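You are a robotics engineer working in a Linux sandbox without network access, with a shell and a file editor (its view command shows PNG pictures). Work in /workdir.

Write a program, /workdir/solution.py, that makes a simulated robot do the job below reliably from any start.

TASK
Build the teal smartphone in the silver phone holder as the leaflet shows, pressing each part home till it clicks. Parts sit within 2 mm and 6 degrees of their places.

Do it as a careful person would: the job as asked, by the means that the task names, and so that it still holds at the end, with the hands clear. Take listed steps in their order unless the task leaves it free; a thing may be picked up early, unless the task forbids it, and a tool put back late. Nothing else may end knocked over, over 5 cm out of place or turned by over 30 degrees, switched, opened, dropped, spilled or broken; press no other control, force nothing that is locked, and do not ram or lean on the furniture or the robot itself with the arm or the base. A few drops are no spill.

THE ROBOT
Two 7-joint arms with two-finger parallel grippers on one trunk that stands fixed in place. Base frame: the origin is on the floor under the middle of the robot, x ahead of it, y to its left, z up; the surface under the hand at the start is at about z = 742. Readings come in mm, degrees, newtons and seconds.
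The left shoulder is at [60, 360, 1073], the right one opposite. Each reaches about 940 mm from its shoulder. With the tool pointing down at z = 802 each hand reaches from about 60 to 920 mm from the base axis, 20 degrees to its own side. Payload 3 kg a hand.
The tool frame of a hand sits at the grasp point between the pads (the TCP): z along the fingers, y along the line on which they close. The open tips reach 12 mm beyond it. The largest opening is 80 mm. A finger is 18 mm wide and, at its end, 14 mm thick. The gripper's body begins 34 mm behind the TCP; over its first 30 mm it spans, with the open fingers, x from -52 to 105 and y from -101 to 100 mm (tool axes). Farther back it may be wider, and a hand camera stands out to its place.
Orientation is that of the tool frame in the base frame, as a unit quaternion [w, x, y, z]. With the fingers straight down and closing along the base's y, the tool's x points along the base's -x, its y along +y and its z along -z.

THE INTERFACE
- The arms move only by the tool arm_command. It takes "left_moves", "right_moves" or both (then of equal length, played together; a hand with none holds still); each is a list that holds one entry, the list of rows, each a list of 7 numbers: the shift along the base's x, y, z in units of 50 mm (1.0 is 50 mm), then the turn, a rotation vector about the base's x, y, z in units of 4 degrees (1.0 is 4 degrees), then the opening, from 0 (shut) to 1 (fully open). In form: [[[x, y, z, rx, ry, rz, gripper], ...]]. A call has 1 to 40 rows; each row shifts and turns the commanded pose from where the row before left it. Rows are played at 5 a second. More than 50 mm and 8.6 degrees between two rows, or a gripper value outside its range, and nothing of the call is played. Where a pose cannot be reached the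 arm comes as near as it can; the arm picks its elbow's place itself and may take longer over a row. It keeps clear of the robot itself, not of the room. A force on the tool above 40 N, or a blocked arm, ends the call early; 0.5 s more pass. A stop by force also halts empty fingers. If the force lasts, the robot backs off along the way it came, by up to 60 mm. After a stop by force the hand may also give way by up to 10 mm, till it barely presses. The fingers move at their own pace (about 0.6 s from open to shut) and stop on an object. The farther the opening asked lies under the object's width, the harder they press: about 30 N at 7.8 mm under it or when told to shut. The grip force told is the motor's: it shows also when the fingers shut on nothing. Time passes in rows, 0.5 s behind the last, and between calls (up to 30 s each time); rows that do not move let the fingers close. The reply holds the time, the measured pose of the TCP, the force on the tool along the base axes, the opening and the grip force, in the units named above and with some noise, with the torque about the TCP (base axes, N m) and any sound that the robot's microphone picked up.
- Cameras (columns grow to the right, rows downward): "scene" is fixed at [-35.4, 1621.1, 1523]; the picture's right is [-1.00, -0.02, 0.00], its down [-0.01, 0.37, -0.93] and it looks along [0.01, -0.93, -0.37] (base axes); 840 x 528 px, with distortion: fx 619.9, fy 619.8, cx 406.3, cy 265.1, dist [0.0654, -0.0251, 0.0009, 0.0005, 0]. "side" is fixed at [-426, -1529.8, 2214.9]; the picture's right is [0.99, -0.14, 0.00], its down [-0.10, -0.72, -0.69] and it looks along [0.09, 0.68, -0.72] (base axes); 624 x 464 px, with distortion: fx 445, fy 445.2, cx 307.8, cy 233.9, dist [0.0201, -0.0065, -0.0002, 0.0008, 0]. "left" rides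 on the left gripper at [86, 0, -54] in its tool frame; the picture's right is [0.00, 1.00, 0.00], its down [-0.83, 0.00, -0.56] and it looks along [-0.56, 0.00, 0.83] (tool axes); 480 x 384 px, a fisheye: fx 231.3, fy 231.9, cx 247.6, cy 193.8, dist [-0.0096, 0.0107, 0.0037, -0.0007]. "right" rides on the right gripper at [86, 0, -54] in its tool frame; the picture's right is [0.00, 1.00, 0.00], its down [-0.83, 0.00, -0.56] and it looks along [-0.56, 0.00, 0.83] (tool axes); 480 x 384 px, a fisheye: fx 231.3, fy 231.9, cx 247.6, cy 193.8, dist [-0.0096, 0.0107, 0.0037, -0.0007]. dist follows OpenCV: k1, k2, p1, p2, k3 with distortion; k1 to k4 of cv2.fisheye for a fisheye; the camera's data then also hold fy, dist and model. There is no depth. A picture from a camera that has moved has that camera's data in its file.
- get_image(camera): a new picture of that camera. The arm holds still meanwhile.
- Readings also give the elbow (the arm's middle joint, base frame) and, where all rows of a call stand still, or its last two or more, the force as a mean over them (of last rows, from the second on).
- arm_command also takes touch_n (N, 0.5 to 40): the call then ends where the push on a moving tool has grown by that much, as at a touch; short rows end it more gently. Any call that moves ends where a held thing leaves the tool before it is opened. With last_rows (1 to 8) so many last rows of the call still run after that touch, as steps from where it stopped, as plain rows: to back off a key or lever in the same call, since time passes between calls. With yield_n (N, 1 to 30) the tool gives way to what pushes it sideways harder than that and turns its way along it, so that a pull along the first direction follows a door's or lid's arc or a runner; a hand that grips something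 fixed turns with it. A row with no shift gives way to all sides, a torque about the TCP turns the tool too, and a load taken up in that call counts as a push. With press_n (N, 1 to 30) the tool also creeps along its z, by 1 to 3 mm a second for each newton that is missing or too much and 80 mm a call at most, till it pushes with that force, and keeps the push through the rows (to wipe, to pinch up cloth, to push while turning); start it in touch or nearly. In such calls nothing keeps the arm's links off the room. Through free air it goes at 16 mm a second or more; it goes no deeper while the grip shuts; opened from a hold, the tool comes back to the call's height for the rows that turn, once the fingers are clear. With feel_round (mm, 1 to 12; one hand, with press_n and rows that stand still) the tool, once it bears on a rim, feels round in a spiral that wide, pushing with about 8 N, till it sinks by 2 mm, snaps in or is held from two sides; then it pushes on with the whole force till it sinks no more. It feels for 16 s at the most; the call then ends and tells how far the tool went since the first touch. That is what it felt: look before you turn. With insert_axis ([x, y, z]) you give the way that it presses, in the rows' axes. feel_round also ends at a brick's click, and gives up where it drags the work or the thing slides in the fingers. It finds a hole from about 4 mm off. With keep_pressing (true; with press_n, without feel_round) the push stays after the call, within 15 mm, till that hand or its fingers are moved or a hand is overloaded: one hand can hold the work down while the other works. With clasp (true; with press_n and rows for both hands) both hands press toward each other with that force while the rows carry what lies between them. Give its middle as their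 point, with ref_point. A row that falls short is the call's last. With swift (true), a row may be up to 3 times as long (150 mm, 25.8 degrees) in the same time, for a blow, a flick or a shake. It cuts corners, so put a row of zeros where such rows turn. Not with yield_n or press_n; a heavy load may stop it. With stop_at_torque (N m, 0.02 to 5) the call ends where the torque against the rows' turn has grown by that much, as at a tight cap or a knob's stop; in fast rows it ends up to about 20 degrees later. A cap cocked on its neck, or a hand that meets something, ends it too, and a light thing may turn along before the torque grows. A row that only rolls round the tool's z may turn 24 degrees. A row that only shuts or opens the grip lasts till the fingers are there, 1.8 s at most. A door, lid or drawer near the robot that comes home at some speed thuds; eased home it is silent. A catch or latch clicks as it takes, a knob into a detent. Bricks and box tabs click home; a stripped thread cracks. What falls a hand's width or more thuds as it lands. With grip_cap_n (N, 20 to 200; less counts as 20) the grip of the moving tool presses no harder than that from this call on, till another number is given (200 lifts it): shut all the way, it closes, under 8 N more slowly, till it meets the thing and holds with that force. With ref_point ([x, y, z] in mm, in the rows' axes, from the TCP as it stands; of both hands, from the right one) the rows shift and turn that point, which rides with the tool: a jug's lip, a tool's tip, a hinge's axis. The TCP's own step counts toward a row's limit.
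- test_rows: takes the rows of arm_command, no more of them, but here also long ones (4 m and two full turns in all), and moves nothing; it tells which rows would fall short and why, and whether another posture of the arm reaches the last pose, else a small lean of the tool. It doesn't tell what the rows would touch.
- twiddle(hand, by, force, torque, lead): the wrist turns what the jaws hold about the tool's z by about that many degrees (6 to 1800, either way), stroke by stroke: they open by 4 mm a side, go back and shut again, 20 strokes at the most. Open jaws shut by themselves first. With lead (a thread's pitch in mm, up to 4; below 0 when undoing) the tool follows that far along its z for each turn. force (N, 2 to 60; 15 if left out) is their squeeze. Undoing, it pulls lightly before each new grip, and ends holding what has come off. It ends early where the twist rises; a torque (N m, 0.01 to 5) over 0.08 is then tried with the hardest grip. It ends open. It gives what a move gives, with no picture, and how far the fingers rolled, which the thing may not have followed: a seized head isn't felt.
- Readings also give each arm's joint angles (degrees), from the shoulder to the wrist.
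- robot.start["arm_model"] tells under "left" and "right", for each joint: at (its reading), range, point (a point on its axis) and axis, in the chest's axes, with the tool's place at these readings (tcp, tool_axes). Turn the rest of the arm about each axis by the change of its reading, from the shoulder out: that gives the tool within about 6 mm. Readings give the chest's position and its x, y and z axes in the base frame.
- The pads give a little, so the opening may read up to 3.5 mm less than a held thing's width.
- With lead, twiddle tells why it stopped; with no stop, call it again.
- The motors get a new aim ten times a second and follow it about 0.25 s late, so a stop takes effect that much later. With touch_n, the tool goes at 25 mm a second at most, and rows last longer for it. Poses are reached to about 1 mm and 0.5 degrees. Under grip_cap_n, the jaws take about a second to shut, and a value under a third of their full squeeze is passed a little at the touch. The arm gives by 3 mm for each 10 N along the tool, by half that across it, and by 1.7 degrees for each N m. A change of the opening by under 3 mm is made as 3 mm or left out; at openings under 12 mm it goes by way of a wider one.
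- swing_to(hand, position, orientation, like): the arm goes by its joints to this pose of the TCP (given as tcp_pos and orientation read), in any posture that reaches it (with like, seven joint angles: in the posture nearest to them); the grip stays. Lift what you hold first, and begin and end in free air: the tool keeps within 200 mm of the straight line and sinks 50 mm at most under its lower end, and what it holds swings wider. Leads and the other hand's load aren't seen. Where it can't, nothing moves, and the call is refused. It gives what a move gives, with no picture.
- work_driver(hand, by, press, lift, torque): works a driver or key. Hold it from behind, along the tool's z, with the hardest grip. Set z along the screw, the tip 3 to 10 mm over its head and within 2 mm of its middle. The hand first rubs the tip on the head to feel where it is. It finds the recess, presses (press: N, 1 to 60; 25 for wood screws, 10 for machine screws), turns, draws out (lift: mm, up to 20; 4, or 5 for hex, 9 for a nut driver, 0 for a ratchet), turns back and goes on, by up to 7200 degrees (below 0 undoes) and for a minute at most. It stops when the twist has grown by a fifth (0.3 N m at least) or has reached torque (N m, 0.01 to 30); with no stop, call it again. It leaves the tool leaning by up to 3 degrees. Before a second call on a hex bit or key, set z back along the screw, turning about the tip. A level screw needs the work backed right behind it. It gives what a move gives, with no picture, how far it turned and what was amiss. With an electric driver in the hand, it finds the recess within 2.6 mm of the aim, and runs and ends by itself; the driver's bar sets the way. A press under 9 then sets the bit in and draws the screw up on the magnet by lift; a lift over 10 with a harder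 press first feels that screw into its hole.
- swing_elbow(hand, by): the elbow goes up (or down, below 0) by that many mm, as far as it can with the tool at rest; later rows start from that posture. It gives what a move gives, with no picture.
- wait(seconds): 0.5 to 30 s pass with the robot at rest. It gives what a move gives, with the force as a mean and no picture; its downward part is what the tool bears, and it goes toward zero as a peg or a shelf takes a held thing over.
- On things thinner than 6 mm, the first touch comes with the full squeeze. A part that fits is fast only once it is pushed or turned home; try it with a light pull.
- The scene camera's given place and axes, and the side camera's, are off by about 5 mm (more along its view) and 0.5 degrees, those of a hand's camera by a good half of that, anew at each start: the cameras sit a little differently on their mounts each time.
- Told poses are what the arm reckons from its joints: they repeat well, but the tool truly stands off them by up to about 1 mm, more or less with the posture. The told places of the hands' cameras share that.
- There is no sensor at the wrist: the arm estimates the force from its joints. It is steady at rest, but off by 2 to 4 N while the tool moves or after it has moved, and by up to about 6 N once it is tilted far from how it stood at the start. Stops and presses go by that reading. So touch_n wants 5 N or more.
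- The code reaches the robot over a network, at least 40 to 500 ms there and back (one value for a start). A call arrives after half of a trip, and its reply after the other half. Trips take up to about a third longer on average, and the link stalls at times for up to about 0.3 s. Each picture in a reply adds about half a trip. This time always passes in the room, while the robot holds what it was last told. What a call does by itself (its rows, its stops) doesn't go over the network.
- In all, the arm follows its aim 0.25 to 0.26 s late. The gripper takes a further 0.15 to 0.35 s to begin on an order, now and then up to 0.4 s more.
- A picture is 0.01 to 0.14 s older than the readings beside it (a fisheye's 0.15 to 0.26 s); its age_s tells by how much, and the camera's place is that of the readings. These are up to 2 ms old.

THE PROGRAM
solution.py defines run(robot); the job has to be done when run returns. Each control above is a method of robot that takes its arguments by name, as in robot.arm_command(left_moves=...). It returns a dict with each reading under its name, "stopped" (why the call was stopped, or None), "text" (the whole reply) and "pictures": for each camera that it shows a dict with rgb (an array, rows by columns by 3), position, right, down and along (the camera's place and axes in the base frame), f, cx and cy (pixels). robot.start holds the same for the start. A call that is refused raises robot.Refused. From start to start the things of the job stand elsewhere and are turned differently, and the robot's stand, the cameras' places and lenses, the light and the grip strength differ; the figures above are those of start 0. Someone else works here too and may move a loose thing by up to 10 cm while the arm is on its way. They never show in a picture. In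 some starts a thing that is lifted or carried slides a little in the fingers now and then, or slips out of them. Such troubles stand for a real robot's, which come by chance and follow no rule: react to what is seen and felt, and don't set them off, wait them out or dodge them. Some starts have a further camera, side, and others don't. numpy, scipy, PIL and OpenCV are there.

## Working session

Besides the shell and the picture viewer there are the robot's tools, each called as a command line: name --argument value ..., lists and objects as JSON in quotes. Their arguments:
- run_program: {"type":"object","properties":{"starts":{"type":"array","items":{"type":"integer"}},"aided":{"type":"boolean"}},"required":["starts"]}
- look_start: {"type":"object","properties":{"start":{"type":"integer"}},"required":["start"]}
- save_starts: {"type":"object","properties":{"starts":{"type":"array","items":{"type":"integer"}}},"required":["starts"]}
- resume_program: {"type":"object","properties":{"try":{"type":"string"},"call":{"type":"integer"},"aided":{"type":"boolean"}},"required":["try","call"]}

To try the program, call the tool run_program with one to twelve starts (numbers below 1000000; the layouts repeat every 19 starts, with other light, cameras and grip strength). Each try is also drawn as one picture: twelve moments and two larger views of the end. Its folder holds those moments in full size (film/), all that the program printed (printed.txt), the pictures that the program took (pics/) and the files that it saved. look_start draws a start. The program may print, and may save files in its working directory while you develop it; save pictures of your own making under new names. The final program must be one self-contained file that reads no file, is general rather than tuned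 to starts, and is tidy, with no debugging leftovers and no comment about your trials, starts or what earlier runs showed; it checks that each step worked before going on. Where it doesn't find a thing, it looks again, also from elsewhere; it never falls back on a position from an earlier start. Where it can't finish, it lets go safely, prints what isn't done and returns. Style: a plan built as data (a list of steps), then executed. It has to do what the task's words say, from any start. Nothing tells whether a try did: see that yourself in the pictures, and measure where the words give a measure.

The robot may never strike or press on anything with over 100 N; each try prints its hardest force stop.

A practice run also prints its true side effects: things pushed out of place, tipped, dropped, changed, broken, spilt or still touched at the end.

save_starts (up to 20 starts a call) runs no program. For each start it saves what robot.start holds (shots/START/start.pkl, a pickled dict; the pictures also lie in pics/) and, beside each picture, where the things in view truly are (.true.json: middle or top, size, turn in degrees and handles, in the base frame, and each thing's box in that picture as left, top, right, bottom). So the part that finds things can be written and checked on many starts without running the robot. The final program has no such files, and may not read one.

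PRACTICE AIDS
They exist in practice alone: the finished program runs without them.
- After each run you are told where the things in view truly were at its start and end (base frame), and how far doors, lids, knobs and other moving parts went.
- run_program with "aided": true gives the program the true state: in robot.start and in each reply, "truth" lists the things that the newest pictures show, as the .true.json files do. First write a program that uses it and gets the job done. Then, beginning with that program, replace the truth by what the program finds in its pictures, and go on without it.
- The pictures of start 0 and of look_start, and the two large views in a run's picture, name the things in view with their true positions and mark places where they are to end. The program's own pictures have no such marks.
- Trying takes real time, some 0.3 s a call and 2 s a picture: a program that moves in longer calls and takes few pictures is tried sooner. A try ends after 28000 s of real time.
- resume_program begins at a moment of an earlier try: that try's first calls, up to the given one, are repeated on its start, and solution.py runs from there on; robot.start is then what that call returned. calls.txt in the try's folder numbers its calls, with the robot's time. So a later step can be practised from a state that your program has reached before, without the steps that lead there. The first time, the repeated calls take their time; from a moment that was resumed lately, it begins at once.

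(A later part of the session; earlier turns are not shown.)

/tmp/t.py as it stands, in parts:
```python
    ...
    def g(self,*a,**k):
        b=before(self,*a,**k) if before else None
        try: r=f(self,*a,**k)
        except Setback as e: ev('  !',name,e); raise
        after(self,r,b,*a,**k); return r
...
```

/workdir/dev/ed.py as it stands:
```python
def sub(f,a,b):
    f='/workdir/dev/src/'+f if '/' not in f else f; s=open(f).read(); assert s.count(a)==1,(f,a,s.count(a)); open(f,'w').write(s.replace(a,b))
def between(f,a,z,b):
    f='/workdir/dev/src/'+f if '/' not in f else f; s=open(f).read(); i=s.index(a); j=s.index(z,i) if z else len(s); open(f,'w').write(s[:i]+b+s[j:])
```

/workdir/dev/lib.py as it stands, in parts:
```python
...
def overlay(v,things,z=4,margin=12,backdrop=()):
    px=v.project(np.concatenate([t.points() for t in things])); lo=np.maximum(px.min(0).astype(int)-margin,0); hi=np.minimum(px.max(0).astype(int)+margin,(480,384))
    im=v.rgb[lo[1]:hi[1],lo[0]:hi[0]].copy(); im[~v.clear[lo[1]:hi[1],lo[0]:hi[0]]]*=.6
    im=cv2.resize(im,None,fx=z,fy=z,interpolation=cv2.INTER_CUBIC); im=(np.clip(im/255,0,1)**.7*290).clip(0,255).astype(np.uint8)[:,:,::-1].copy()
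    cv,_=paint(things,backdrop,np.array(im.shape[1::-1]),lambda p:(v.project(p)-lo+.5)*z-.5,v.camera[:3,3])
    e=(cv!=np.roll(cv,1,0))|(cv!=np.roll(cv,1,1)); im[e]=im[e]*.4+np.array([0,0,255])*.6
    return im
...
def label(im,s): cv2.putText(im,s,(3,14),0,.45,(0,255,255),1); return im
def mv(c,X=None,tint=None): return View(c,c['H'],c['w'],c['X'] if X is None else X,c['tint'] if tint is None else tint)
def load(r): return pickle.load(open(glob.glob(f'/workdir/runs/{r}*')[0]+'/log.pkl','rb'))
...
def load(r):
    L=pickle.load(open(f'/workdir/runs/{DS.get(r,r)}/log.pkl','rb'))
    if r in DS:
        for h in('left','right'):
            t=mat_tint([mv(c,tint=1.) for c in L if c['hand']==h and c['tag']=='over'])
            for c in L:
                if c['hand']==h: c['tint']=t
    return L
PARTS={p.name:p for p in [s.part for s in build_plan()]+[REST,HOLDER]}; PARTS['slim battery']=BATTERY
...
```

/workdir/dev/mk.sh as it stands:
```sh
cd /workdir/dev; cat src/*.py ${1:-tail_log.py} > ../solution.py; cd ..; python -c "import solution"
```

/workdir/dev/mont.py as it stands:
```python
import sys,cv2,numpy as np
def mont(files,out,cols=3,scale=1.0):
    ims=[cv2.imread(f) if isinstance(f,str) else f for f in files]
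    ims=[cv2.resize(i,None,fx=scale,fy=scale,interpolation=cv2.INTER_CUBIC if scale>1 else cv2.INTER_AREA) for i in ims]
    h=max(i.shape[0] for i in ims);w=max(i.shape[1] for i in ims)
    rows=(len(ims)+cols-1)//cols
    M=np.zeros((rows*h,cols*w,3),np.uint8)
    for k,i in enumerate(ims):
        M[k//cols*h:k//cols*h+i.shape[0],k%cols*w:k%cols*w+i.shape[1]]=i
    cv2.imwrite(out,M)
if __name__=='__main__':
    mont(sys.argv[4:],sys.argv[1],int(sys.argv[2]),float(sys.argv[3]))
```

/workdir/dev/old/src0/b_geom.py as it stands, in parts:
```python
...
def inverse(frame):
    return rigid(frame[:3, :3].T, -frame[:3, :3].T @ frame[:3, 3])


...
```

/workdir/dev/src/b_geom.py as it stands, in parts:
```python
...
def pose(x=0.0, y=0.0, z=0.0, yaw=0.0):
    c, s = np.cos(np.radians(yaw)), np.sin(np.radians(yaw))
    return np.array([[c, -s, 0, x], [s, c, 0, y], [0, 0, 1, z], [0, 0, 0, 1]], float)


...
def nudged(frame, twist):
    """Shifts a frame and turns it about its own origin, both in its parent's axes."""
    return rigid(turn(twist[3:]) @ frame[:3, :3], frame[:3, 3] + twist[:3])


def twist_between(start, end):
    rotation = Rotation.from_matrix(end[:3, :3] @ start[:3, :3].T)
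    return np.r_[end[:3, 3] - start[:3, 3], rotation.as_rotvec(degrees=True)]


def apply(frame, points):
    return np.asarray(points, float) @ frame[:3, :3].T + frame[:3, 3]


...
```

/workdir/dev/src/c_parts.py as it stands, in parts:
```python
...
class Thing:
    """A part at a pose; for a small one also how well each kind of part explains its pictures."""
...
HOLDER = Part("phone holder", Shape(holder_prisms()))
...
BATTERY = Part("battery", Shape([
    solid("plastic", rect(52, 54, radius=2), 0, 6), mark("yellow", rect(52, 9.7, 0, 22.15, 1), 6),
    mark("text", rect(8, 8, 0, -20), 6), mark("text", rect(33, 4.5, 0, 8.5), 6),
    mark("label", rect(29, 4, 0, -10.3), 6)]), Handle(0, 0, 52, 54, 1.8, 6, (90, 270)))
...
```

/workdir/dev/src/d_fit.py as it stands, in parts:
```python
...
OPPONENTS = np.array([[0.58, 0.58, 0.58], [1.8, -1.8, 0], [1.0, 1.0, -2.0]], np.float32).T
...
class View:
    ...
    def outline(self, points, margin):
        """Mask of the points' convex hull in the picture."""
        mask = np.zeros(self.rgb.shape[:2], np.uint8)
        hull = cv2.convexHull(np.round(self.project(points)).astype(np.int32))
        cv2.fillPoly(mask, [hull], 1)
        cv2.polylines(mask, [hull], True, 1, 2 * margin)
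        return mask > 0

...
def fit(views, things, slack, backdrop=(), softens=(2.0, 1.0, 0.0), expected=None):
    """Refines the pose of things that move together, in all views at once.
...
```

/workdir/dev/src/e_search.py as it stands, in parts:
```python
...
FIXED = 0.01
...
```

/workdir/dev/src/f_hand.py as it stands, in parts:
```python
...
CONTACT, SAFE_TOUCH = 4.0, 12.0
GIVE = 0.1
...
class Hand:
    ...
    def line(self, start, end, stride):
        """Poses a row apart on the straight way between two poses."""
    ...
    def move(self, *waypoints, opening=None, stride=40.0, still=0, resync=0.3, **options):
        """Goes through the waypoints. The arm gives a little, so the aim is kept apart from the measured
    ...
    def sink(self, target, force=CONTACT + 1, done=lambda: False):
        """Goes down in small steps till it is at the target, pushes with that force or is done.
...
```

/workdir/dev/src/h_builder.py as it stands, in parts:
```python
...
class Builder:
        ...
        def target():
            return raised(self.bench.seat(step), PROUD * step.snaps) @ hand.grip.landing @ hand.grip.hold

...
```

resume_program --try "018_start2" --call 374 --aided true

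```text
start 2: the program ran to its end; ended at 582 s after 27 calls; force stops 0; side effects: none; picture: runs/019_start2/film.png
truly, at the start (base frame, mm): phone frame middle [580.0, 172.0, 745.0], turned 120.0 degrees; main board middle [737.0, 28.0, 756.0], turned -87.0 degrees; charging board middle [511.0, -103.0, 745.0], turned 4.0 degrees; processor shield middle [540.0, -463.0, 744.0], turned 56.0 degrees; earpiece middle [493.0, 2.0, 745.0], turned -83.0 degrees; main camera middle [522.0, -171.0, 745.0], turned 63.0 degrees; wide camera middle [588.0, -471.0, 745.0], turned 24.0 degrees; zoom camera middle [708.0, -314.0, 745.0], turned 48.0 degrees; loudspeaker middle [536.0, -353.0, 745.0], turned -179.0 degrees; vibration unit middle [589.0, -60.0, 744.0], turned -1.0 degrees; headphone port middle [604.0, -598.0, 745.0], turned -41.0 degrees; slim battery middle [733.0, 118.0, 756.0], turned -87.0 degrees; back cover middle [618.0, 33.0, 748.0], turned 82.0 degrees; lens cap middle [481.0, -423.0, 743.0], turned 23.0 degrees; lens cap middle [561.0, -530.0, 744.0], turned 84.0 degrees; fingerprint reader middle [587.0, -357.0, 744.0], turned -129.0 degrees
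truly, at the end (base frame, mm): phone frame middle [680.0, -180.0, 759.0], turned -90.0 degrees; main board middle [716.0, -180.0, 762.0], turned -89.0 degrees; charging board middle [625.0, -180.0, 762.0], turned -90.0 degrees; processor shield middle [540.0, -463.0, 744.0], turned 56.0 degrees; earpiece middle [742.0, -180.0, 763.0], turned -89.0 degrees; main camera middle [522.0, -171.0, 745.0], turned 63.0 degrees; wide camera middle [588.0, -471.0, 745.0], turned 24.0 degrees; zoom camera middle [708.0, -314.0, 745.0], turned 48.0 degrees; loudspeaker middle [536.0, -353.0, 745.0], turned -179.0 degrees; vibration unit middle [589.0, -60.0, 744.0], turned -1.0 degrees; headphone port middle [604.0, -598.0, 745.0], turned -41.0 degrees; slim battery middle [733.0, 118.0, 756.0], turned -87.0 degrees; back cover middle [618.0, 33.0, 748.0], turned 82.0 degrees; lens cap middle [481.0, -423.0, 743.0], turned 23.0 degrees; lens cap middle [561.0, -530.0, 744.0], turned 84.0 degrees; fingerprint reader middle [587.0, -357.0, 744.0], turned -129.0 degrees
[ 0.13 -0.09  2.48 -0.1   0.1  -0.05] [-1.  0.  0.] [-0.09 -0.14  0.3 ] 24.8 None
[ 0.23 -0.09  1.38 -0.1   0.1  -0.05] [-1.  1. -0.] [-0.08 -0.12  0.3 ] 24.8 None
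[ 0.35 -0.11  0.88 -0.18  0.02 -0.05] [-0.  0.  1.] [-0.1  -0.1   0.25] 24.8 None
[-0.02  0.03  0.88 -0.02 -0.14 -0.05] [0. 0. 3.] [-0.07 -0.16  0.26] 24.8 None
[ 0.28  0.23  0.68 -0.02 -0.14 -0.21] [-0. -0.  5.] [-0.03 -0.18  0.25] 24.8 None
[ 0.54  0.44  0.48  0.06 -0.38 -0.21] [-1. -1.  8.] [-0.05 -0.19  0.23] 24.6 None
[ 0.74  0.64  0.08  0.06 -0.38 -0.21] [-3. -1. 12.] [-0.07 -0.23  0.26] 24.6 None
[ 1.06  0.73 -0.02 -0.02 -0.46 -0.05] [-3. -0. 14.] [-0.05 -0.21  0.24] 24.8 None
[ 1.23  0.76 -0.12  0.14 -0.79  0.11] [-2. -0. 18.] [-0.06 -0.16  0.27] 24.8 None
[ 1.23  0.76 -0.22  0.14 -0.79  0.11] [-4. -1. 22.] [-0.09 -0.12  0.23] 24.8 None
[ 1.21  0.84 -0.22  0.06 -0.71  0.11] [-6. -2. 26.] [-0.09 -0.05  0.21] 24.8 None
[ 1.23  0.86 -0.22  0.14 -0.79  0.11] [-4. -2. 29.] [-0.11  0.    0.21] 24.8 None
[ 1.23  0.86 -0.32  0.14 -0.79  0.11] [-5. -1. 32.] [-0.09  0.04  0.2 ] 24.8 None
[ 1.23  0.86 -0.32  0.14 -0.79  0.11] [-4. -1. 36.] [-0.08  0.09  0.21] 24.8 None
[ 1.23  0.96 -0.42  0.14 -0.79  0.11] [-5. -1. 40.] [-0.12  0.17  0.22] 24.8 None
Giving up: the earpiece did not go home
Not fitted: earpiece
 {'snap': 2} t 582.0 real 236 cpu 5
```

```bash
cd /workdir/dev; cat > /tmp/e.py <<'EOF'
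from ed import *
between('f_hand.py','    def sink(','    def set_fingers','''    def sink(self, target, force=CONTACT + 1, done=lambda: False):
        """Goes down in small steps till it is at the target, pushes with that force or is done. A load
        bends the arm, so each step also steers the hand back in line. Tells how far above the target it ended."""
        rest, push = self.force, np.zeros(3)
        for _ in range(40):
            miss = twist_between(self.pose, target)
            if miss[2] > -0.2 or push[2] > force or done():
                break
            step = 0.7 * miss * (1, 1, 0, 1, 1, 0)
            step[:3] += np.r_[GIVE * push[:2], -2.0] if push[2] > CONTACT else (0, 0, np.clip(miss[2], -1.2, -0.4))
            self.move(nudged(self.aim, step), resync=0)
            push = self.force - rest
        return self.pose[2, 3] - target[2, 3]

''')
EOF
python /tmp/e.py || (cp /tmp/e.py e_.py; python e_.py); cd ..; sh dev/mk.sh /tmp/t.py
```

```text
Traceback (most recent call last):
  File "/tmp/e.py", line 1, in <module>
    from ed import *
ModuleNotFoundError: No module named 'ed'
```

resume_program --try "018_start2" --call 374 --aided true

```text
start 2: the program ran to its end; ended at 575 s after 21 calls; force stops 0; side effects: none; picture: runs/020_start2/film.png
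truly, at the start (base frame, mm): phone frame middle [580.0, 172.0, 745.0], turned 120.0 degrees; main board middle [737.0, 28.0, 756.0], turned -87.0 degrees; charging board middle [511.0, -103.0, 745.0], turned 4.0 degrees; processor shield middle [540.0, -463.0, 744.0], turned 56.0 degrees; earpiece middle [493.0, 2.0, 745.0], turned -83.0 degrees; main camera middle [522.0, -171.0, 745.0], turned 63.0 degrees; wide camera middle [588.0, -471.0, 745.0], turned 24.0 degrees; zoom camera middle [708.0, -314.0, 745.0], turned 48.0 degrees; loudspeaker middle [536.0, -353.0, 745.0], turned -179.0 degrees; vibration unit middle [589.0, -60.0, 744.0], turned -1.0 degrees; headphone port middle [604.0, -598.0, 745.0], turned -41.0 degrees; slim battery middle [733.0, 118.0, 756.0], turned -87.0 degrees; back cover middle [618.0, 33.0, 748.0], turned 82.0 degrees; lens cap middle [481.0, -423.0, 743.0], turned 23.0 degrees; lens cap middle [561.0, -530.0, 744.0], turned 84.0 degrees; fingerprint reader middle [587.0, -357.0, 744.0], turned -129.0 degrees
truly, at the end (base frame, mm): phone frame middle [680.0, -180.0, 759.0], turned -90.0 degrees; main board middle [716.0, -180.0, 762.0], turned -89.0 degrees; charging board middle [625.0, -180.0, 762.0], turned -90.0 degrees; processor shield middle [540.0, -463.0, 744.0], turned 56.0 degrees; earpiece middle [742.0, -180.0, 762.0], turned -89.0 degrees; main camera middle [522.0, -171.0, 745.0], turned 63.0 degrees; wide camera middle [588.0, -471.0, 745.0], turned 24.0 degrees; zoom camera middle [708.0, -314.0, 745.0], turned 48.0 degrees; loudspeaker middle [536.0, -353.0, 745.0], turned -179.0 degrees; vibration unit middle [589.0, -60.0, 744.0], turned -1.0 degrees; slim battery middle [733.0, 118.0, 756.0],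 turned -87.0 degrees; back cover middle [618.0, 33.0, 748.0], turned 82.0 degrees; lens cap middle [481.0, -423.0, 743.0], turned 23.0 degrees; fingerprint reader middle [587.0, -357.0, 744.0], turned -129.0 degrees; cleaning caddy middle [535.0, 465.0, 757.0], turned -90.0 degrees; swab tube middle [717.0, 435.0, 784.0], turned -90.0 degrees
[-0.01 -0.66  2.25 -0.01  0.02 -0.06] [ 1. -1.  2.] [ 0.05 -0.01  0.28] 24.8 None
[-0.01  0.34  0.75 -0.01  0.02 -0.06] [ 1. -2.  2.] [0.09 0.   0.26] 24.8 None
[ 0.19  0.34  0.55 -0.01  0.02 -0.06] [ 1. -1.  4.] [ 0.02 -0.02  0.27] 24.8 None
[ 0.41  0.42  0.45 -0.1  -0.06 -0.06] [ 0. -1.  6.] [ 0.   -0.05  0.27] 24.6 None
[ 0.39  0.14  0.45 -0.02 -0.47  0.02] [ 0. -1.  9.] [ 0.06 -0.21  0.3 ] 24.8 None
[ 0.59  0.14  0.25 -0.02 -0.47  0.02] [-1. -1. 13.] [ 0.02 -0.19  0.27] 24.8 None
[ 0.64  0.05 -0.05  0.07 -0.22 -0.06] [-0. -2. 16.] [ 0.04 -0.29  0.27] 24.6 None
[ 0.43  0.09 -0.45  0.23  0.26  0.1 ] [ 3. -0. 17.] [ 0.07 -0.08  0.28] 24.6 snap
The phone is built.
earp:2 {'snap': 3} t 574.7 real 15 cpu 3
```

```bash
cd /workdir; for r in runs/017_start0 runs/018_start5 runs/018_start2; do echo "## $r"; grep -B3 -A10 'move.*held thing' $r/events.txt | grep -v sink | cut -c1-240; done; grep -h 'hold \[' runs/01[78]*/events.txt | grep -v pick | awk '{print $3,$4,$5}' | tr '\n' ';'
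```

```text
## runs/017_start0
33   pick phone frame cost 0.4 hold [0.0, 0.0, 1.3, 90.0, 0.0] seatyaw 90 60.00000000000001 68.0 w 59.0
34    phone [-0.67 -0.36  0.18] []
34    hold [-0.22  0.29  0.08  0.    0.01  0.1 ]
34   ! move the right hand was stopped: stopped in row 1 (right hand): the held thing left the tool; the commanded pose is now the measured one
34   put down [569.5, 39.6, 788.6, -6.8, 0.4]
36   measure right phone  > phone frame False [1.27, 0.0, -4.55] [569.6, 41.6, 741.4, -95.4, 0.0] ([630.0, -80.0], 756.0, -90.0, 0)
39   seek phone frame [629.9, -78.3, 756.6, -90.5, 0.3]
41    phone [ 0.57  0.73 -0.75] []
41   measure left phone  > phone frame True [0.17, 1.46, 0.25] ('SEAT', [0.1, -0.2, 0.4, -0.2, 0.3], 'off 0.28') ([630.0, -80.0], 756.0, -90.0, 0)
41   press [0.0, 0.0, 3.3, 90.0, 0.0] 0
41 == charging board t 370.2 real 231 n 159
43   measure left chargi > charging board True [0.25, 1.55, 0.0] [566.6, 236.5, 742.2, 32.3, 0.0] ([566.0, 235.0], 742.0, 33.0, 0)
## runs/018_start5
44   measure right chargi > charging board True [0.18, 1.48, 0.0] [415.0, 38.0, 741.1, -131.7, 0.0] ([415.0, 39.0], 742.0, -131.0, 0)
44   pick charging board cost 0.0 hold [0.0, -4.4, 3.1, 180.0, 0.0] seatyaw 180 12.4 20.4 w 11.8
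45   ! move the right hand was stopped: stopped in row 8 (right hand): the held thing left the tool; the commanded pose is now the measured one
47   gather [('vibrat', 400.0, -147.0, 1.51)]
47   measure right chargi > charging board False [-8.1, -3.96, -3.21] [423.4, -153.3, 740.1, -92.9, 0.0] ([421.0, -100.0], 742.0, -97.0, 0)
50   seek charging board [421.1, -100.0, 742.0, -97.7, 0.0]
52   measure right chargi > charging board False [0.73, 0.81, -9.2] [424.6, -99.5, 742.2, -98.0, 0.0] ([357.0, -103.0], 742.0, -94.0, 0)
55   seek charging board [357.6, -103.4, 742.0, -94.4, 0.0]
57   measure right chargi > charging board True [1.12, 1.53, 0.0] [356.9, -103.8, 741.4, -94.8, 0.0] ([357.0, -103.0], 742.0, -94.0, 0)
57   pick charging board cost 0.0 hold [0.0, -4.4, 3.1, 180.0, 0.0] seatyaw 180 12.4 20.4 w 11.8
59    phone [-0.52 -0.89  0.05] [0.09 0.09 0.08]
59    hold [-1.   -0.41 -0.    0.    0.   -0.42]
## runs/018_start2
126   measure right batter > battery True [0.07, 1.21, 0.0] [601.1, 120.7, 742.2, 155.6, 0.0] ([600.0, 120.0], 742.0, 155.0, 0)
126   pick battery cost 1.3 hold [0.0, 0.0, 2.6, -90.0, 0.0] seatyaw -90 52.0 60.0 w 51.2
127   ! move the right hand was stopped: stopped in row 18 (right hand): the held thing left the tool; the commanded pose is now the measured one
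129   measure right batter > battery True [-3.45, 0.97, -0.04] [668.2, -241.0, 747.4, -91.3, 11.2] ([668.0, -242.0], 742.0, -91.0, 11)
131   measure right batter > battery True [-2.0, 0.94, -0.02] [668.0, -240.9, 748.2, -91.0, 11.7] ([668.0, -242.0], 742.0, -91.0, 11)
133   measure right batter > battery True [-6.46, 0.88, -0.01] [668.0, -241.1, 748.1, -91.1, 11.7] ([668.0, -242.0], 742.0, -91.0, 11)
135   measure right batter > battery True [-0.17, 0.92, -0.01] [668.1, -241.0, 748.0, -91.1, 11.7] ([668.0, -242.0], 742.0, -91.0, 11)
137   measure right batter > battery True [-1.42, 0.95, -0.02] [668.2, -241.0, 748.0, -91.0, 11.8] ([668.0, -242.0], 742.0, -91.0, 11)
139   measure right batter > battery True [-0.53, 0.98, -0.02] [668.1, -240.8, 747.6, -91.0, 11.9] ([668.0, -242.0], 742.0, -91.0, 11)
141   measure right batter > battery True [-0.01, 0.92, -0.01] [668.0, -241.1, 748.1, -91.1, 11.8] ([668.0, -242.0], 742.0, -91.0, 11)
143   measure right batter > battery True [-2.73, 0.94, -0.02] [668.1, -240.9, 748.0, -91.2, 11.8] ([668.0, -242.0], 742.0, -91.0, 11)
145   measure right batter > battery True [-1.01, 0.94, -0.02] [668.2, -241.0, 747.8, -91.1, 11.6] ([668.0, -242.0], 742.0, -91.0, 11)
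147   measure right batter > battery True [0.19, 0.96, -0.03] [668.1, -240.8, 747.6, -91.1, 11.6] ([668.0, -242.0], 742.0, -91.0, 11)
[-0.22 0.29 0.08;[-1.34 0.86 0.;[ 0.8 0.11;[-1.53 0.08 -0.;[ 2.06 -0.43;[ 0.83 -0.56;[-0.26 0.21 0.;[-0.31 -0.74 -0.;[ 1.84 -0.77;[ 0.67 -0.76;[-0.35 -0.26 -0.;[-0.86 -0.21 0.;[ 0.31 1.04;[ 0.77 1.28;[ 0.83 -0.38;[ 1.15 -0.46;[ 0.47 -0.28;[ 1.85 0.02;[ 1.89 -0.63;[ 0.59 -0.61;[ 1.47 -0.24;[-0.16 -0.72 -0.;[-0.44 -1.62 -0.;[ 1.5 -0.58;[-0.14 -0.19 -0.;[-0.17 -0.29 0.;[ 0.97 -0.15;[-0.52 0.31 -0.02;[ 0.02 -0.6;[-0.24 1.09 0.06;[ 1.36 -0.4;[-0.13 -0.59 -0.01;[-0.84 -0.81 0.;[ 0.61 -0.16;[ 0.49 0.42;[ 0.58 0.6;[ 1.54 0.61;[ 1.54 0.26;[ 0.68 0.48;[ 0.64 0.46;[ 1.4 0.46;[ 0.76 0.22;[ 1.5 0.17;[ 0.07 -0.09;[ 0.29 0.47;[ 2.35 0.81;[ 0.16 0.73;[ 0.36 0.07;[-1. -0.41 -0.;[-1.08 -0.24 -0.01;[-1.7 -0.78 -0.;[ 0.11 -0.69;[-2.34 -0.72 0.;[-0.82 0.03 -0.;[-1.43 -0.7 -0.;[-1.09 -1. -0.;[-2.5 -0.83 -0.;[ 0.34 -0.55;[ 0.05 -0.62;[-1.2 1.44 0.;[ 0.38 -0.04;[ 0.33 -0.07;[-0.02 -0.76 -0.;[-0.16 -0.18 -0.;[-0.14 -0.87 0.;[-0.06 -0.46 0.;[-0.35 0.38 0.03;[-1.68 -0. -0.01;[ 0.97 1.05;[ 1.9 -0.12;[ 1.52 0.15;[ 1.93 -0.04;[ 1.56 0.06;[ 0.34 -0.22;[ 0.29 -0.14;[-0.37 -0.1 -0.;[ 0.5 0.53;[ 0.15 -0.15;[ 1.61 -0.21;[ 1.96 -0.2;[-0.73 0.88 0.06;[ 1.14 0.27;[ 0.34 -0.06;[ 1.33 -0.38;[ 1.59 -0.2;
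```

```bash
cd /workdir; awk '/== loudsp/{f=1} /== headph/{f=0} f' runs/018_start5/events.txt | cut -c1-220; head -14 runs/018_start5/events.txt | cut -c1-200; cat runs/018_start5/printed.txt | cut -c1-300
```

```text
106 == loudspeaker t 1193.9 real 754 n 685
108   measure right loudsp > loudspeaker True [1.73, 0.45, 0.0] [516.9, -325.7, 742.0, 79.2, 0.0] ([517.0, -326.0], 742.0, 80.0, 0)
108    sink 10.8/-1 9.9/-0 8.9/-0 7.4/-0 6.4/-0 5.6/-0 4.5/0 4.3/6 xy [-0.4  0.4] F [-4. -0.]
108   pick loudspeaker cost 0.0 hold [0.0, 0.0, 1.3, 0.0, 0.0] seatyaw 180 15.0 23.0 w 13.8
110    phone [-0.78 -1.    0.01] [0.01 0.42 0.02]
110    hold [-2.5  -0.83 -0.   -0.    0.    0.  ]
110    sink 3.6/-1 2.2/-1 1.9/2 1.7/4 1.7/7 xy [0.2 0.2] F [1. 0.]
112    phone [0.18 0.13 0.1 ] [-0.07  0.36  0.01]
112   measure right loudsp > loudspeaker True [1.67, 0.45, 0.12] ('SEAT', [-1.9, -0.1, 1.6, 179.7, 0.1], 'off 1.95') ([475.0, -163.0], 762.0, 90.0, 1)
112    sink 6.2/0 4.7/0 3.5/0 2.7/-0 1.2/0 0.1/0 xy [ 0.  -0.3] F [ 1. -1.]
112   pick loudspeaker cost 0.0 hold [0.0, 0.0, 1.3, 0.0, 0.0] seatyaw 180 15.0 23.0 w 13.8
114    phone [ 0.03 -0.1   0.02] [-0.11  0.4  -0.04]
114    hold [ 0.34 -0.55  0.   -0.   -0.   -0.  ]
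114    sink 4.2/0 2.8/-0 1.9/1 0.3/1 0.3/1 0.1/3 xy [0.1 0.1] F [-1. -2.]
116    phone [ 0.19  0.4  -0.06] [-0.01  0.33 -0.05]
116   measure right loudsp > loudspeaker True [1.67, 0.66, 0.37] ('SEAT', [0.3, -0.1, 1.6, 179.7, 0.1], 'off 0.29') ([475.0, -165.0], 762.0, 89.0, 0)
116   press [-0.0, -0.0, 6.1, 180.0, 0.0] 0
116    sink 5.6/0 5.1/3 5.0/6 4.8/9 4.6/14 3.5/18snap xy [-0.   0.3] F [-2.  0.]
116 == vibration unit t 1330.0 real 829 n 776
118   measure right vibrat > vibration unit True [1.6, -0.08, 0.0] [399.5, -146.6, 742.0, 141.6, 0.0] ([400.0, -146.0], 742.0, -38.0, 0)
118    sink 10.6/0 9.2/-1 7.7/-1 7.1/-0 5.7/0 4.8/0 4.5/3 4.5/6 xy [-0.2  0.2] F [1. 1.]
118   ! move the right hand was stopped: stopped in row 1 (right hand): the force on the tool passed its limit at 40 N (the readings are from after the stop); the commanded pose is now the measured one
118   ! pick the right hand was stopped: stopped in row 1 (right hand): the force on the tool passed its limit at 40 N (the readings are from after the stop); the commanded pose is now the measured one
120   measure right vibrat > vibration unit True [1.71, -0.24, 0.0] [400.1, -147.0, 742.0, 141.6, 0.0] ([400.0, -146.0], 742.0, -38.0, 0)
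120    sink 10.5/-0 9.4/-0 8.4/-0 7.3/0 5.4/0 4.6/1 4.6/4 4.5/10 xy [-0.6 -0.2] F [-3. -1.]
120   pick vibration unit cost 0.0 hold [0.0, 0.0, 0.4, -90.0, 0.0] seatyaw False 8.0 16.0 w 6.8
121    sink 10.8/0 9.9/0 8.9/-0 7.2/0 6.3/0 5.3/-0 4.4/2 4.3/6 xy [0.3 0.3] F [-1.  0.]
121   put down [429.4, -80.7, 787.0, 82.0, 0.1]
123   measure right vibrat > vibration unit True [1.6, 0.1, 0.0] [430.7, -80.5, 742.0, 171.9, 0.0] ([431.0, -80.0], 742.0, -8.0, 0)
123    sink 10.3/0 8.9/0 8.0/0 6.7/0 5.8/0 4.1/1 4.1/3 4.1/5 xy [-0.2  0.4] F [-2.  0.]
123   pick vibration unit cost 1.1 hold [-4.5, 0.0, 1.3, 0.0, 0.0] seatyaw 180 14.0 22.0 w 12.7
125    phone [ 0.48 -0.45  0.07] [0.13 0.22 0.03]
125    hold [ 0.05 -0.62 -0.    0.    0.    0.  ]
125    sink 4.2/-0 3.1/0 1.7/-1 1.0/1 0.9/2 0.8/4 0.6/10 xy [ 0.4 -0. ] F [-2. -1.]
127    phone [ 0.15  0.23 -0.06] [0.29 0.37 0.02]
127   measure right vibrat > vibration unit True [1.63, 0.41, 0.31] ('SEAT', [-0.3, -0.0, 1.4, -179.8, 0.3], 'off 0.30') ([476.0, -189.0], 762.0, -90.0, 0)
127   press [0.0, 0.0, 4.9, 180.0, 0.0] 0
127    sink 5.5/0 5.3/3 5.1/6 4.9/11 3.8/14snap xy [-0.1 -0.1] F [-3. -2.]
10 cal left [ 1.84  3.67  0.26 -0.48  0.14  0.09] [531.0, -180.2, 742.0, -90.0, 0.0] [682.8, -215.6, 742.0, 1.9, 58.0]
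16 cal right [-0.25  0.28 -4.74 -0.04  0.08  0.34] [530.3, -179.5, 742.0, -90.4, 0.0] [682.8, -215.6, 742.0, 1.9, 58.0]
31   seek back cover [426.5, 150.4, 742.0, -66.4, 0.0]
31   seek phone frame [416.3, -47.9, 742.0, -88.3, 0.0]
31   seek board rest [572.3, 32.1, 742.0, 103.5, 0.0]
31   seek main board [572.3, 32.0, 753.0, -76.3, 0.0]
31   seek battery [551.0, 119.4, 753.0, -76.4, 0.0]
31   seek charging board [393.3, -51.8, 745.1, -32.3, 2.2]
31   gather [('lens c', 655.0, -472.0, 1.14), ('wide c', 407.0, -467.0, 1.19), ('lens c', 374.0, -223.0, 1.14), ('headph', 402.0, -350.0, 1.63), ('radio ', 358.0, -305.0, 1.0), ('finger', 562.0, -365.
31    sink 13.0/0 12.2/1 11.1/1 9.7/0 8.7/0 7.1/-0 5.7/-0 5.6/2 5.6/5 xy [0.4 0. ] F [-1.  0.]
31 datum left -0.4
31    sink 12.2/-0 11.0/-0 9.4/-0 8.6/0 7.8/0 6.2/1 5.1/1 4.8/3 4.7/6 xy [0.2 0. ] F [ 0. -0.]
31 datum right -1.3
31 == phone frame t 251.3 real 219 n 98
charging board: the right hand was stopped: stopped in row 8 (right hand): the held thing left the tool; the commanded pose is now the measured one; trying again
vibration unit: the right hand was stopped: stopped in row 1 (right hand): the force on the tool passed its limit at 40 N (the readings are from after the stop); the commanded pose is now the measured one; trying again
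The phone is built.
phon:11 char:19 main:6 earp:6 radi:6 proc:9 wide:6 main:6 zoom:6 loud:10 vibr:11 head:6 batt:6 back:6 lens:6 lens:6 lens:6 fing:6 {'snap': 17} t 2085.4 real 1265 cpu 188
```

```bash
cd /workdir/dev; cat > t23.py <<'EOF'
from lib import *
def load2(r):
    L=pickle.load(open(f'/workdir/runs/{r}/log.pkl','rb'))
    for c in L: c['rgb']=cv2.imdecode(c['rgb'],1)
    return L
PARTS['battery']=BATTERY
def things(b): return [Thing(HOLDER,b['holder'])]+[Thing(PARTS[n],T) for n,T in b['built']]+[Thing(PARTS[n],T) for n,T,m in b['loose'] if not PARTS[n].small]
if __name__=='__main__':
  for r in sys.argv[1:]:
    L=load2(r); print(r)
    for i,c in enumerate(L):
        if not c['tag'].startswith('check_hold'): continue
        name,hold,landing=c['load']; part=PARTS[name]; out=[]
        for k in (i-1,i):
            d=L[k]; v=mv(d); held=Thing(part,d['H']@inverse(hold))
            bd=[t for t in things(d['bench']) if t.part is not part]
            f=fit([v],[held],(1.5,1.5,FIXED,FIXED,FIXED,FIXED),bd); g=fit([v],[held],(1.5,1.5,1.5,FIXED,FIXED,FIXED),bd)
            rel=lambda T:(inverse(d['H'])@T)[:3,3]-inverse(hold)[:3,3]
            tr=[t for t in d['truth'] if t['name'].endswith(name)]
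            tr=min(tr,key=lambda t:np.hypot(*(t['centre'][:2]-held.pose[:2,3]))) if tr else None
            out+=['fit',rel(f.pose)[:2].round(1),'fz',rel(g.pose).round(1),'tr',tr and rel(pose(*tr['centre'][:2],tr['foot_top_z'][0])).round(1),'|']
        print('%3d %-6s %s tip %.1f'%(i,name[:6],c['hand'][0],hold[2,3]),*out)
EOF
python t23.py 018_start5 018_start8
```

```text
018_start5
 39 phone  r tip 1.3 fit [0.4 0.1] fz [0.4 0.1 0.1] tr [-0.1  0.4  0.6] | fit [0.4 0.1] fz [0.3 0.1 0.3] tr [ 0.6 -0.   1.1] |
 58 chargi r tip 3.1 fit [-1. -1.] fz [-0.  -1.  -0.8] tr [-0.2 -1.   0.3] | fit [-0.9 -0.3] fz [ 0.1 -0.4 -1. ] tr [-0.2 -0.7 -0.8] |
 64 main b r tip 3.2 fit [-1.8 -0.6] fz [-0.1 -0.7 -1.7] tr [ 0.1 -0.8  0.5] | fit [-1.1 -0.3] fz [ 0.1 -0.4 -1.2] tr [ 0.6 -1.4 -0.6] |
 70 earpie r tip 2.1 fit [-1.2 -0.4] fz [ 1.  -0.4 -1.7] tr [-0.4 -0.7 -1.1] | fit [-1.7 -0.8] fz [-0.8 -0.7 -0.7] tr [-0.4 -0.8  0.2] |
 76 radio  r tip 1.3 fit [ 0.9 -0.5] fz [ 0.8 -0.5  0.1] tr [ 1.  -0.9 -0.1] | fit [ 0.  -0.5] fz [-1.2 -0.6  0.9] tr [ 1.1 -1.2  1. ] |
 85 proces r tip 1.3 fit [-1.4 -0.3] fz [ 1.7 -0.3 -2.5] tr [ 0.1  0.1 -0.5] | fit [-2.3 -0.7] fz [-3.  -0.8  0.5] tr [-0.6 -0.7 -0. ] |
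 91 wide c r tip 1.3 fit [-0.8 -0.1] fz [ 0.8 -0.1 -1.2] tr [-0.1 -0.4  0.2] | fit [-0.9  0. ] fz [ 1.3  0.1 -1.7] tr [ 0.4 -0.2 -0. ] |
 97 main c r tip 3.7 fit [-1.  -0.5] fz [ 2.4 -0.4 -2.9] tr [ 0.2 -0.4 -0.7] | fit [-1.4 -0.7] fz [ 1.5 -0.6 -2.4] tr [-1.  -0.9  0.4] |
103 zoom c r tip 3.7 fit [-1.6 -0.1] fz [ 2.9 -0.1 -3.6] tr [ 0.6 -0.7 -1.2] | fit [-1.7 -3.6] fz [ 2.3 -3.3 -3. ] tr [ 0.6 -0.8 -1. ] |
109 loudsp r tip 1.3 fit [-1.9 -0.9] fz [ 1.9 -0.8 -3.1] tr [-0.2 -0.8 -0.8] | fit [-2.8 -0.7] fz [ 1.8 -0.6 -3.4] tr [ 0.  -1.4 -1.5] |
113 loudsp r tip 1.3 fit [-0.2 -1. ] fz [ 1.1 -0.9 -1. ] tr [ 0.3 -0.5 -0.3] | fit [ 0.4 -0.6] fz [ 0.1 -0.6  0.2] tr [ 0.4 -0.7  0.1] |
124 vibrat r tip 1.3 fit [ 0.9 -0. ] fz [0.3 0.  0.4] tr [ 0.6 -0.4  1.4] | fit [-0.1 -1. ] fz [ 0.  -1.  -0.1] tr [ 1.7 -1.   0. ] |
130 headph r tip 1.3 fit [-0.9 -0.4] fz [ 2.7 -0.4 -2.8] tr [-0.3 -0.2 -0.1] | fit [-1.4  3.2] fz [-1.4  3.2 -0. ] tr [-0.7 -1.2  0.3] |
136 batter r tip 2.6 fit [-0.2 -0.3] fz [ 0.3 -0.2 -0.4] tr [0.3 0.1 0.9] | fit [ 0.4 -0. ] fz [ 0.7 -0.1 -0.3] tr [ 0.3 -0.2  0.1] |
142 back c r tip 3.0 fit [ 0.8 -0.1] fz [ 0.6 -0.   0.6] tr [ 0.3 -0.   1.8] | fit [ 0.3 -0.1] fz [0.  0.1 1. ] tr [0.6 0.4 0.9] |
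148 lens c r tip 1.3 fit [-0.4 -0.4] fz [ 2.7 -0.4 -2.6] tr [ 0.8  0.  -0.5] | fit [-0.  -0.8] fz [ 0.7 -0.8 -0.6] tr [ 1.1 -0.8 -0.6] |
154 lens c r tip 1.3 fit [-0.1  0.1] fz [ 0.9  0.1 -0.8] tr [-0.8 -0.3  0.2] | fit [-0.1 -0.2] fz [-0.2 -0.2  0. ] tr [-0.3 -0.6 -0.4] |
160 lens c r tip 1.3 fit [ 0.3 -0.9] fz [ 3.3 -0.8 -2.4] tr [ 0.2 -0.3 -0.2] | fit [-0.2 -0.9] fz [-1.4 -1.   0.9] tr [-0.3 -0.6 -0.7] |
166 finger r tip 1.3 fit [-0.5 -0.4] fz [ 3.  -0.4 -2.7] tr [ 0.2 -0.5  0.7] | fit [-0.1 -1.1] fz [ 0.3 -1.  -0.4] tr [-0.3 -0.6  0.2] |
018_start8
 34 phone  r tip 1.3 fit [ 0.4 -0.4] fz [ 0.4 -0.3  0.3] tr [ 0.4  0.1 -0. ] | fit [-0.3  0.4] fz [-0.4  0.4  0.2] tr [-0.3  0.2 -0.6] |
 40 chargi r tip 3.1 fit [-0.1 -0.5] fz [-0.1 -0.5 -0. ] tr [-0.1  0.1 -0.2] | fit [-1.7 -0. ] fz [-0.2 -0.1 -1.3] tr [-0.3  0.4 -1.6] |
 46 main b l tip 3.2 fit [0.3 1. ] fz [ 0.6  1.1 -0.2] tr [-0.7 -0.2 -0. ] | fit [1.  1.1] fz [1. 1. 0.] tr [-0.3  0.7 -0.1] |
 52 earpie r tip 2.1 fit [ 0.9 -0.1] fz [ 1.6 -0.1 -0.6] tr [0.2 0.3 0.3] | fit [ 1.9 -0.2] fz [ 2.4 -0.2 -0.4] tr [0.4 0.3 0.6] |
 61 radio  r tip 1.3 fit [2.3 0.2] fz [1.  0.2 1. ] tr [ 0.1 -0.2  0.6] | fit [1.4 3.8] fz [-0.1  3.9  1.2] tr [ 0.2 -0.5  1. ] |
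 72 proces r tip 1.3 fit [1.4 0. ] fz [0.1 0.  1. ] tr [ 1.4 -0.3  0.2] | fit [ 1.9 -0. ] fz [ 1.1 -0.1  0.7] tr [ 1.8  0.1 -0.5] |
 78 wide c r tip 1.3 fit [ 1.6 -0.1] fz [ 1.  -0.1  0.4] tr [ 0.2 -0.6 -0.3] | fit [1.7 0.1] fz [ 3.3  0.1 -1.3] tr [-0.4 -0.3  0.1] |
 84 main c r tip 3.7 fit [ 0.3 -0.2] fz [ 1.  -0.2 -0.6] tr [-1.  -0.7  0.5] | fit [ 0.3 -0.2] fz [ 1.4 -0.2 -1. ] tr [-0.6 -0.6 -0. ] |
 93 zoom c r tip 3.7 fit [ 1.1 -0.2] fz [ 2.9  0.4 -1.5] tr [-0.2  0.   0.1] | fit [0.3 0.3] fz [ 1.   0.3 -0.5] tr [-0.6 -0.2 -0. ] |
 99 loudsp r tip 1.3 fit [1.  0.4] fz [ 1.8  0.4 -0.6] tr [-0.6  0.3  0.1] | fit [-0.4 -0.1] fz [ 1.1 -0.1 -1.1] tr [-1.8 -0.7 -0.1] |
108 vibrat l tip 1.3 fit [1.  0.8] fz [0.4 0.8 0.5] tr [-1.4  0.8 -0.2] | fit [1.  0.7] fz [0.4 0.7 0.5] tr [-1.9 -0.2  0.2] |
114 headph r tip 1.3 fit [ 0.8 -0.4] fz [ 2.2 -0.4 -1. ] tr [-0.3 -0.3 -0.3] | fit [0.4 3.7] fz [-1.1  3.7  1.1] tr [-0.1 -0.3 -0.4] |
120 batter l tip 2.6 fit [ 1.6 -0.7] fz [ 0.6 -0.9  0.7] tr [-1.   0.1  0.1] | fit [ 1.6 -0.2] fz [ 0.8 -0.4  0.6] tr [-1.2  0.4  0.8] |
124 batter l tip 2.6 fit [ 0.5 -1.1] fz [ 1.2 -1.1 -0.6] tr [-0.2 -0.2 -0.9] | fit [ 2.  -0.1] fz [ 3.1  0.2 -0.9] tr [-0.1  0.1 -1.1] |
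130 back c l tip 3.0 fit [1.  0.1] fz [0.8 0.1 0.4] tr [-0.9 -0.3 -0.3] | fit [-0.7  0.9] fz [-1.   0.9  0.7] tr [-0.5 -0.2 -0.3] |
136 lens c r tip 1.3 fit [1.7 0. ] fz [ 1.9  0.  -0.2] tr [-0.9 -0.3 -0.5] | fit [1.1 0.3] fz [1.1 0.3 0. ] tr [-0.1 -0.3  0.2] |
142 lens c r tip 1.3 fit [1.  0.3] fz [0.6 0.3 0.4] tr [-0.6  0.6 -0.2] | fit [ 0.3 -0.1] fz [ 1.4 -0.1 -0.9] tr [-0.9 -0.5 -0.6] |
148 lens c r tip 1.3 fit [ 1.8 -0.3] fz [ 1.7 -0.2  0.1] tr [ 0.5 -0.3 -0.7] | fit [ 1.3 -0.4] fz [-0.5 -0.4  1.4] tr [ 0.1  0.  -0.8] |
154 finger r tip 1.3 fit [0.2 0.1] fz [ 2.2  0.1 -1.7] tr [ 0.5 -0.   0. ] | fit [1.6 0.2] fz [0.9 0.  0.6] tr [ 0.6  0.2 -0.6] |
```

```bash
cd /workdir/dev; cat > t24.py <<'EOF'
from t23 import *
ims=[]
for r,idx in (('018_start5',(85,103,109,130)),('018_start8',(61,120))):
    L=load2(r)
    for i in idx:
        name,hold,landing=L[i]['load']; part=PARTS[name]
        for k in (i-1,i):
            d=L[k]; v=mv(d); held=Thing(part,d['H']@inverse(hold))
            im=overlay(v,[held],z=5 if part.small else 2,margin=14)
            ims.append(label(cv2.resize(im,(330,280)),f'{k} {name}'))
cv2.imwrite('/workdir/v/a.png',np.vstack([np.hstack(ims[i:i+4]) for i in range(0,12,4)]))
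EOF
python t24.py
```

```text
(no output)
```

View /workdir/v/a.png

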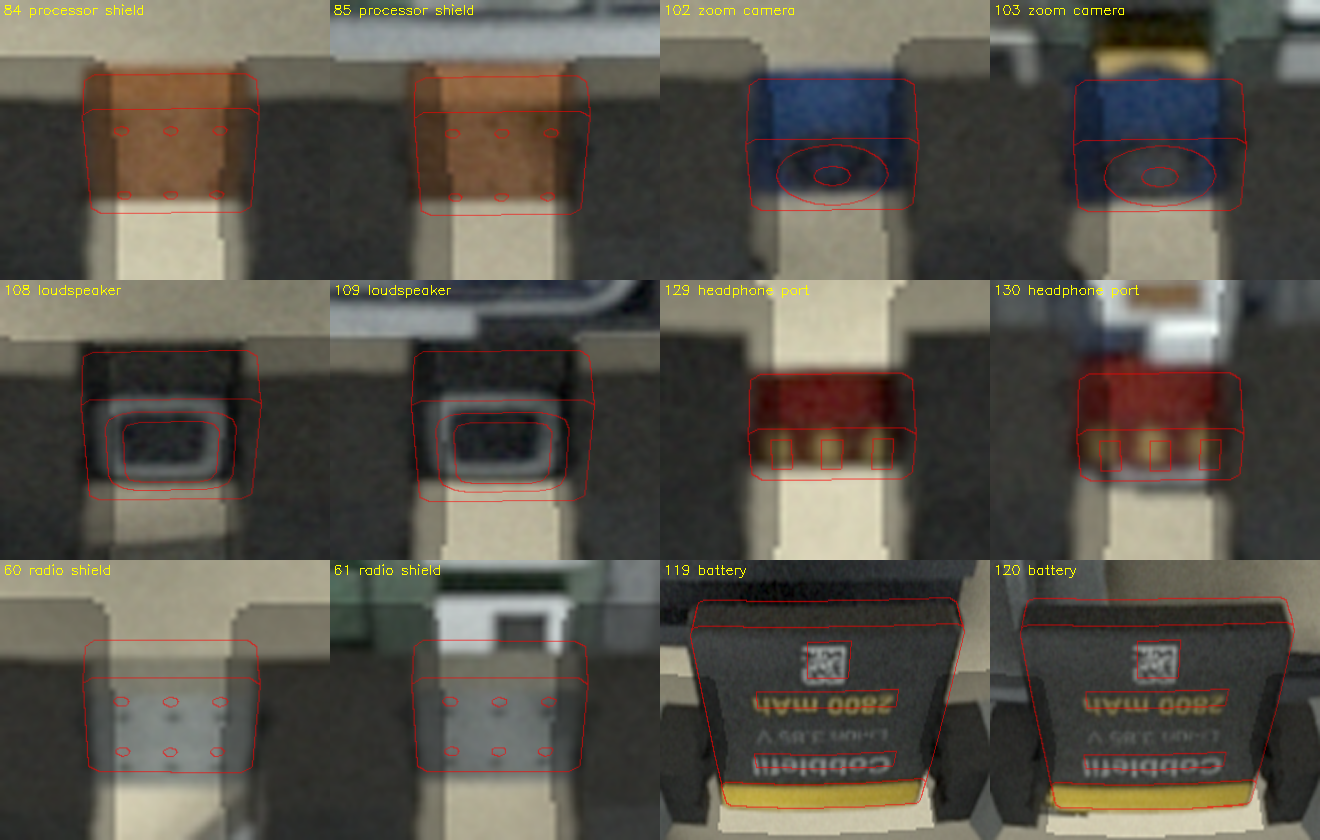

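```bash
cd /workdir/dev; cat > t25.py <<'EOF'
from t23 import *
def slide(a,b,pts):
    mask=a.outline(pts,0)&a.clear
    rows,cols=np.nonzero(mask); A=np.log(a.rgb[rows,cols]+20); B=np.log(b.rgb+20)
    sh=np.arange(-12,13); cost=[]
    for d in sh:
        e=B[np.clip(rows+d,0,383),cols]-A; e-=np.median(e); cost.append(np.abs(e@OPPONENTS).mean())
    return sh[np.argmin(cost)],np.array(cost)
D=[]
for r in sys.argv[1:]:
    L=load2(r); print(r)
    for i,c in enumerate(L):
        if not c['tag'].startswith('check_hold'): continue
        name,hold,landing=c['load']; part=PARTS[name]; rel=inverse(hold); out=[]; V=[]
        for k in (i-1,i):
            d=L[k]; v=mv(d); held=Thing(part,d['H']@rel); V.append(v)
            bd=[t for t in things(d['bench']) if t.part is not part]
            f=fit([v],[held],(1.5,.3 if k<i else FIXED,FIXED,FIXED,FIXED,FIXED),bd,(1.,0.))
            new=inverse(d['H'])@f.pose; out.append((new-rel)[:2,3].round(1)); rel=new
            if k<i: pts=apply(f.pose,part.shape.points)
        s,cost=slide(*V,pts)
        print('%3d %-6s %s'%(i,name[:6],c['hand'][0]),*out,s,(cost[[6,9,12,15,18]]*100).round())
    del L
EOF
python t25.py 018_start5 018_start8 018_start2
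```

```text
018_start5
 39 phone  r [0.4 0.1] [-0.  0.] 0 [12. 10.  6.  9. 11.]
 58 chargi r [-1.  -0.9] [-0.  0.] 0 [36. 26. 10. 28. 35.]
 64 main b r [-1.9 -0.6] [0.7 0. ] 0 [34. 29. 17. 28. 33.]
 70 earpie r [-1.3 -0.3] [-0.5 -0. ] 0 [49. 30. 14. 26. 36.]
 76 radio  r [ 0.9 -0.4] [-0.9 -0. ] 0 [20. 15.  8. 13. 19.]
 85 proces r [-1.4 -0.2] [-0.9 -0. ] 0 [34. 22.  9. 19. 27.]
 91 wide c r [-0.8 -0.1] [-0.1  0. ] 0 [53. 42. 17. 38. 54.]
 97 main c r [-1.  -0.4] [-0.4 -0. ] 0 [41. 30. 12. 24. 31.]
103 zoom c r [-1.7 -0.1] [ 0.4 -0. ] 0 [51. 31. 15. 34. 48.]
109 loudsp r [-1.9 -0.8] [-0.8  0. ] 0 [32. 24. 12. 27. 36.]
113 loudsp r [-0.2 -0.9] [0.5 0. ] 0 [33. 25.  9. 25. 34.]
124 vibrat r [ 0.9 -0. ] [-1. -0.] -1 [32. 30. 24. 34. 35.]
130 headph r [-0.9 -0.3] [-0.4 -0. ] 0 [71. 43. 19. 35. 46.]
136 batter r [-0.2 -0.2] [0.  0.2] 0 [29. 21.  9. 19. 28.]
142 back c r [ 0.8 -0.1] [-0.  -0.1] -1 [16. 16. 15. 17. 19.]
148 lens c r [-0.4 -0.4] [ 0.1 -0.4] 0 [60. 46. 22. 38. 45.]
154 lens c r [-0.1  0.1] [ 0.1 -0.2] 0 [56. 44. 18. 39. 45.]
160 lens c r [ 0.3 -0.9] [-0.1  0.3] 0 [48. 35. 24. 41. 44.]
166 finger r [-0.5 -0.4] [0.2 0.2] 1 [46. 30. 14. 17. 20.]
018_start8
 34 phone  r [ 0.5 -0.4] [-0.   0.8] 0 [19. 16. 11. 16. 19.]
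 40 chargi r [-0.1 -0.5] [-1.6  0. ] 0 [36. 27. 12. 29. 35.]
 46 main b l [0.4 1. ] [0.5 0. ] 0 [31. 25. 12. 25. 31.]
 52 earpie r [ 0.9 -0.1] [ 1. -0.] 0 [43. 30. 17. 25. 37.]
 61 radio  r [2.3 0.2] [-0.8 -0. ] 0 [18. 12.  5. 11. 16.]
 72 proces r [1.3 0. ] [ 0.6 -0. ] 0 [30. 19.  9. 18. 25.]
 78 wide c r [ 1.6 -0.1] [0. 0.] 0 [54. 43. 21. 42. 59.]
 84 main c r [ 0.3 -0.2] [0. 0.] 0 [42. 31. 10. 27. 33.]
 93 zoom c r [ 1.1 -0.1] [-0.6  0. ] 1 [60. 40. 18. 23. 38.]
 99 loudsp r [1.  0.3] [-1.3 -0. ] 0 [34. 24. 11. 25. 33.]
108 vibrat l [1.  0.7] [ 0. -0.] 0 [37. 27.  8. 31. 48.]
114 headph r [ 0.8 -0.4] [-0.5  0. ] 0 [72. 42. 14. 33. 46.]
120 batter l [ 1.5 -0.8] [0.  0.5] 0 [26. 18.  7. 18. 27.]
124 batter l [ 0.5 -1.1] [0.  0.8] 0 [27. 19.  8. 18. 27.]
130 back c l [1.  0.1] [-0.   0.6] 0 [31. 28. 24. 28. 32.]
136 lens c r [ 1.6 -0. ] [-0.4  0.4] 0 [58. 43. 17. 37. 45.]
142 lens c r [1.  0.3] [-0.   0.1] 0 [57. 43. 13. 38. 49.]
148 lens c r [ 1.8 -0.3] [-0.3  0.3] 0 [54. 37. 19. 42. 49.]
154 finger r [0.2 0. ] [ 1.1 -1.9] 0 [41. 28. 16. 19. 21.]
018_start2
 34 phone  r [0.6 1. ] [ 0.  -1.1] 0 [18. 15. 12. 16. 19.]
 40 chargi r [0.8 0.3] [-0.   0.2] 0 [36. 28. 14. 29. 36.]
 46 main b r [2.3 0.9] [-0.  -0.1] -1 [35. 23. 21. 39. 43.]
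 52 earpie r [0.5 0.2] [0.  0.5] 0 [27. 24.  5. 27. 42.]
 58 earpie r [1.7 0.7] [-0.  -0.4] 0 [22. 20.  3. 24. 37.]
 64 earpie r [0.7 0.3] [-0.   0.1] 0 [24. 21.  2. 23. 36.]
 73 radio  r [1.  0.6] [-0.3 -0. ] 0 [18. 12.  5. 13. 20.]
 79 proces r [1.2 0.6] [ 0.2 -0. ] 0 [31. 19.  7. 18. 26.]
 85 wide c r [1.  0.3] [-0.3 -0. ] 0 [59. 45. 18. 40. 54.]
 91 main c r [1.3 0.6] [ 0.1 -0. ] 0 [42. 32.  9. 26. 31.]
 97 zoom c r [1.1 0.4] [-0.9  0. ] 0 [55. 33. 11. 28. 43.]
103 loudsp r [-0.2  0.9] [ 0.5 -0. ] 0 [37. 28. 11. 26. 34.]
109 vibrat r [1.4 0.6] [1. 0.] 0 [31. 28.  6. 28. 39.]
118 headph r [2.3 0.5] [-0.4  0. ] 0 [66. 35. 15. 35. 47.]
```

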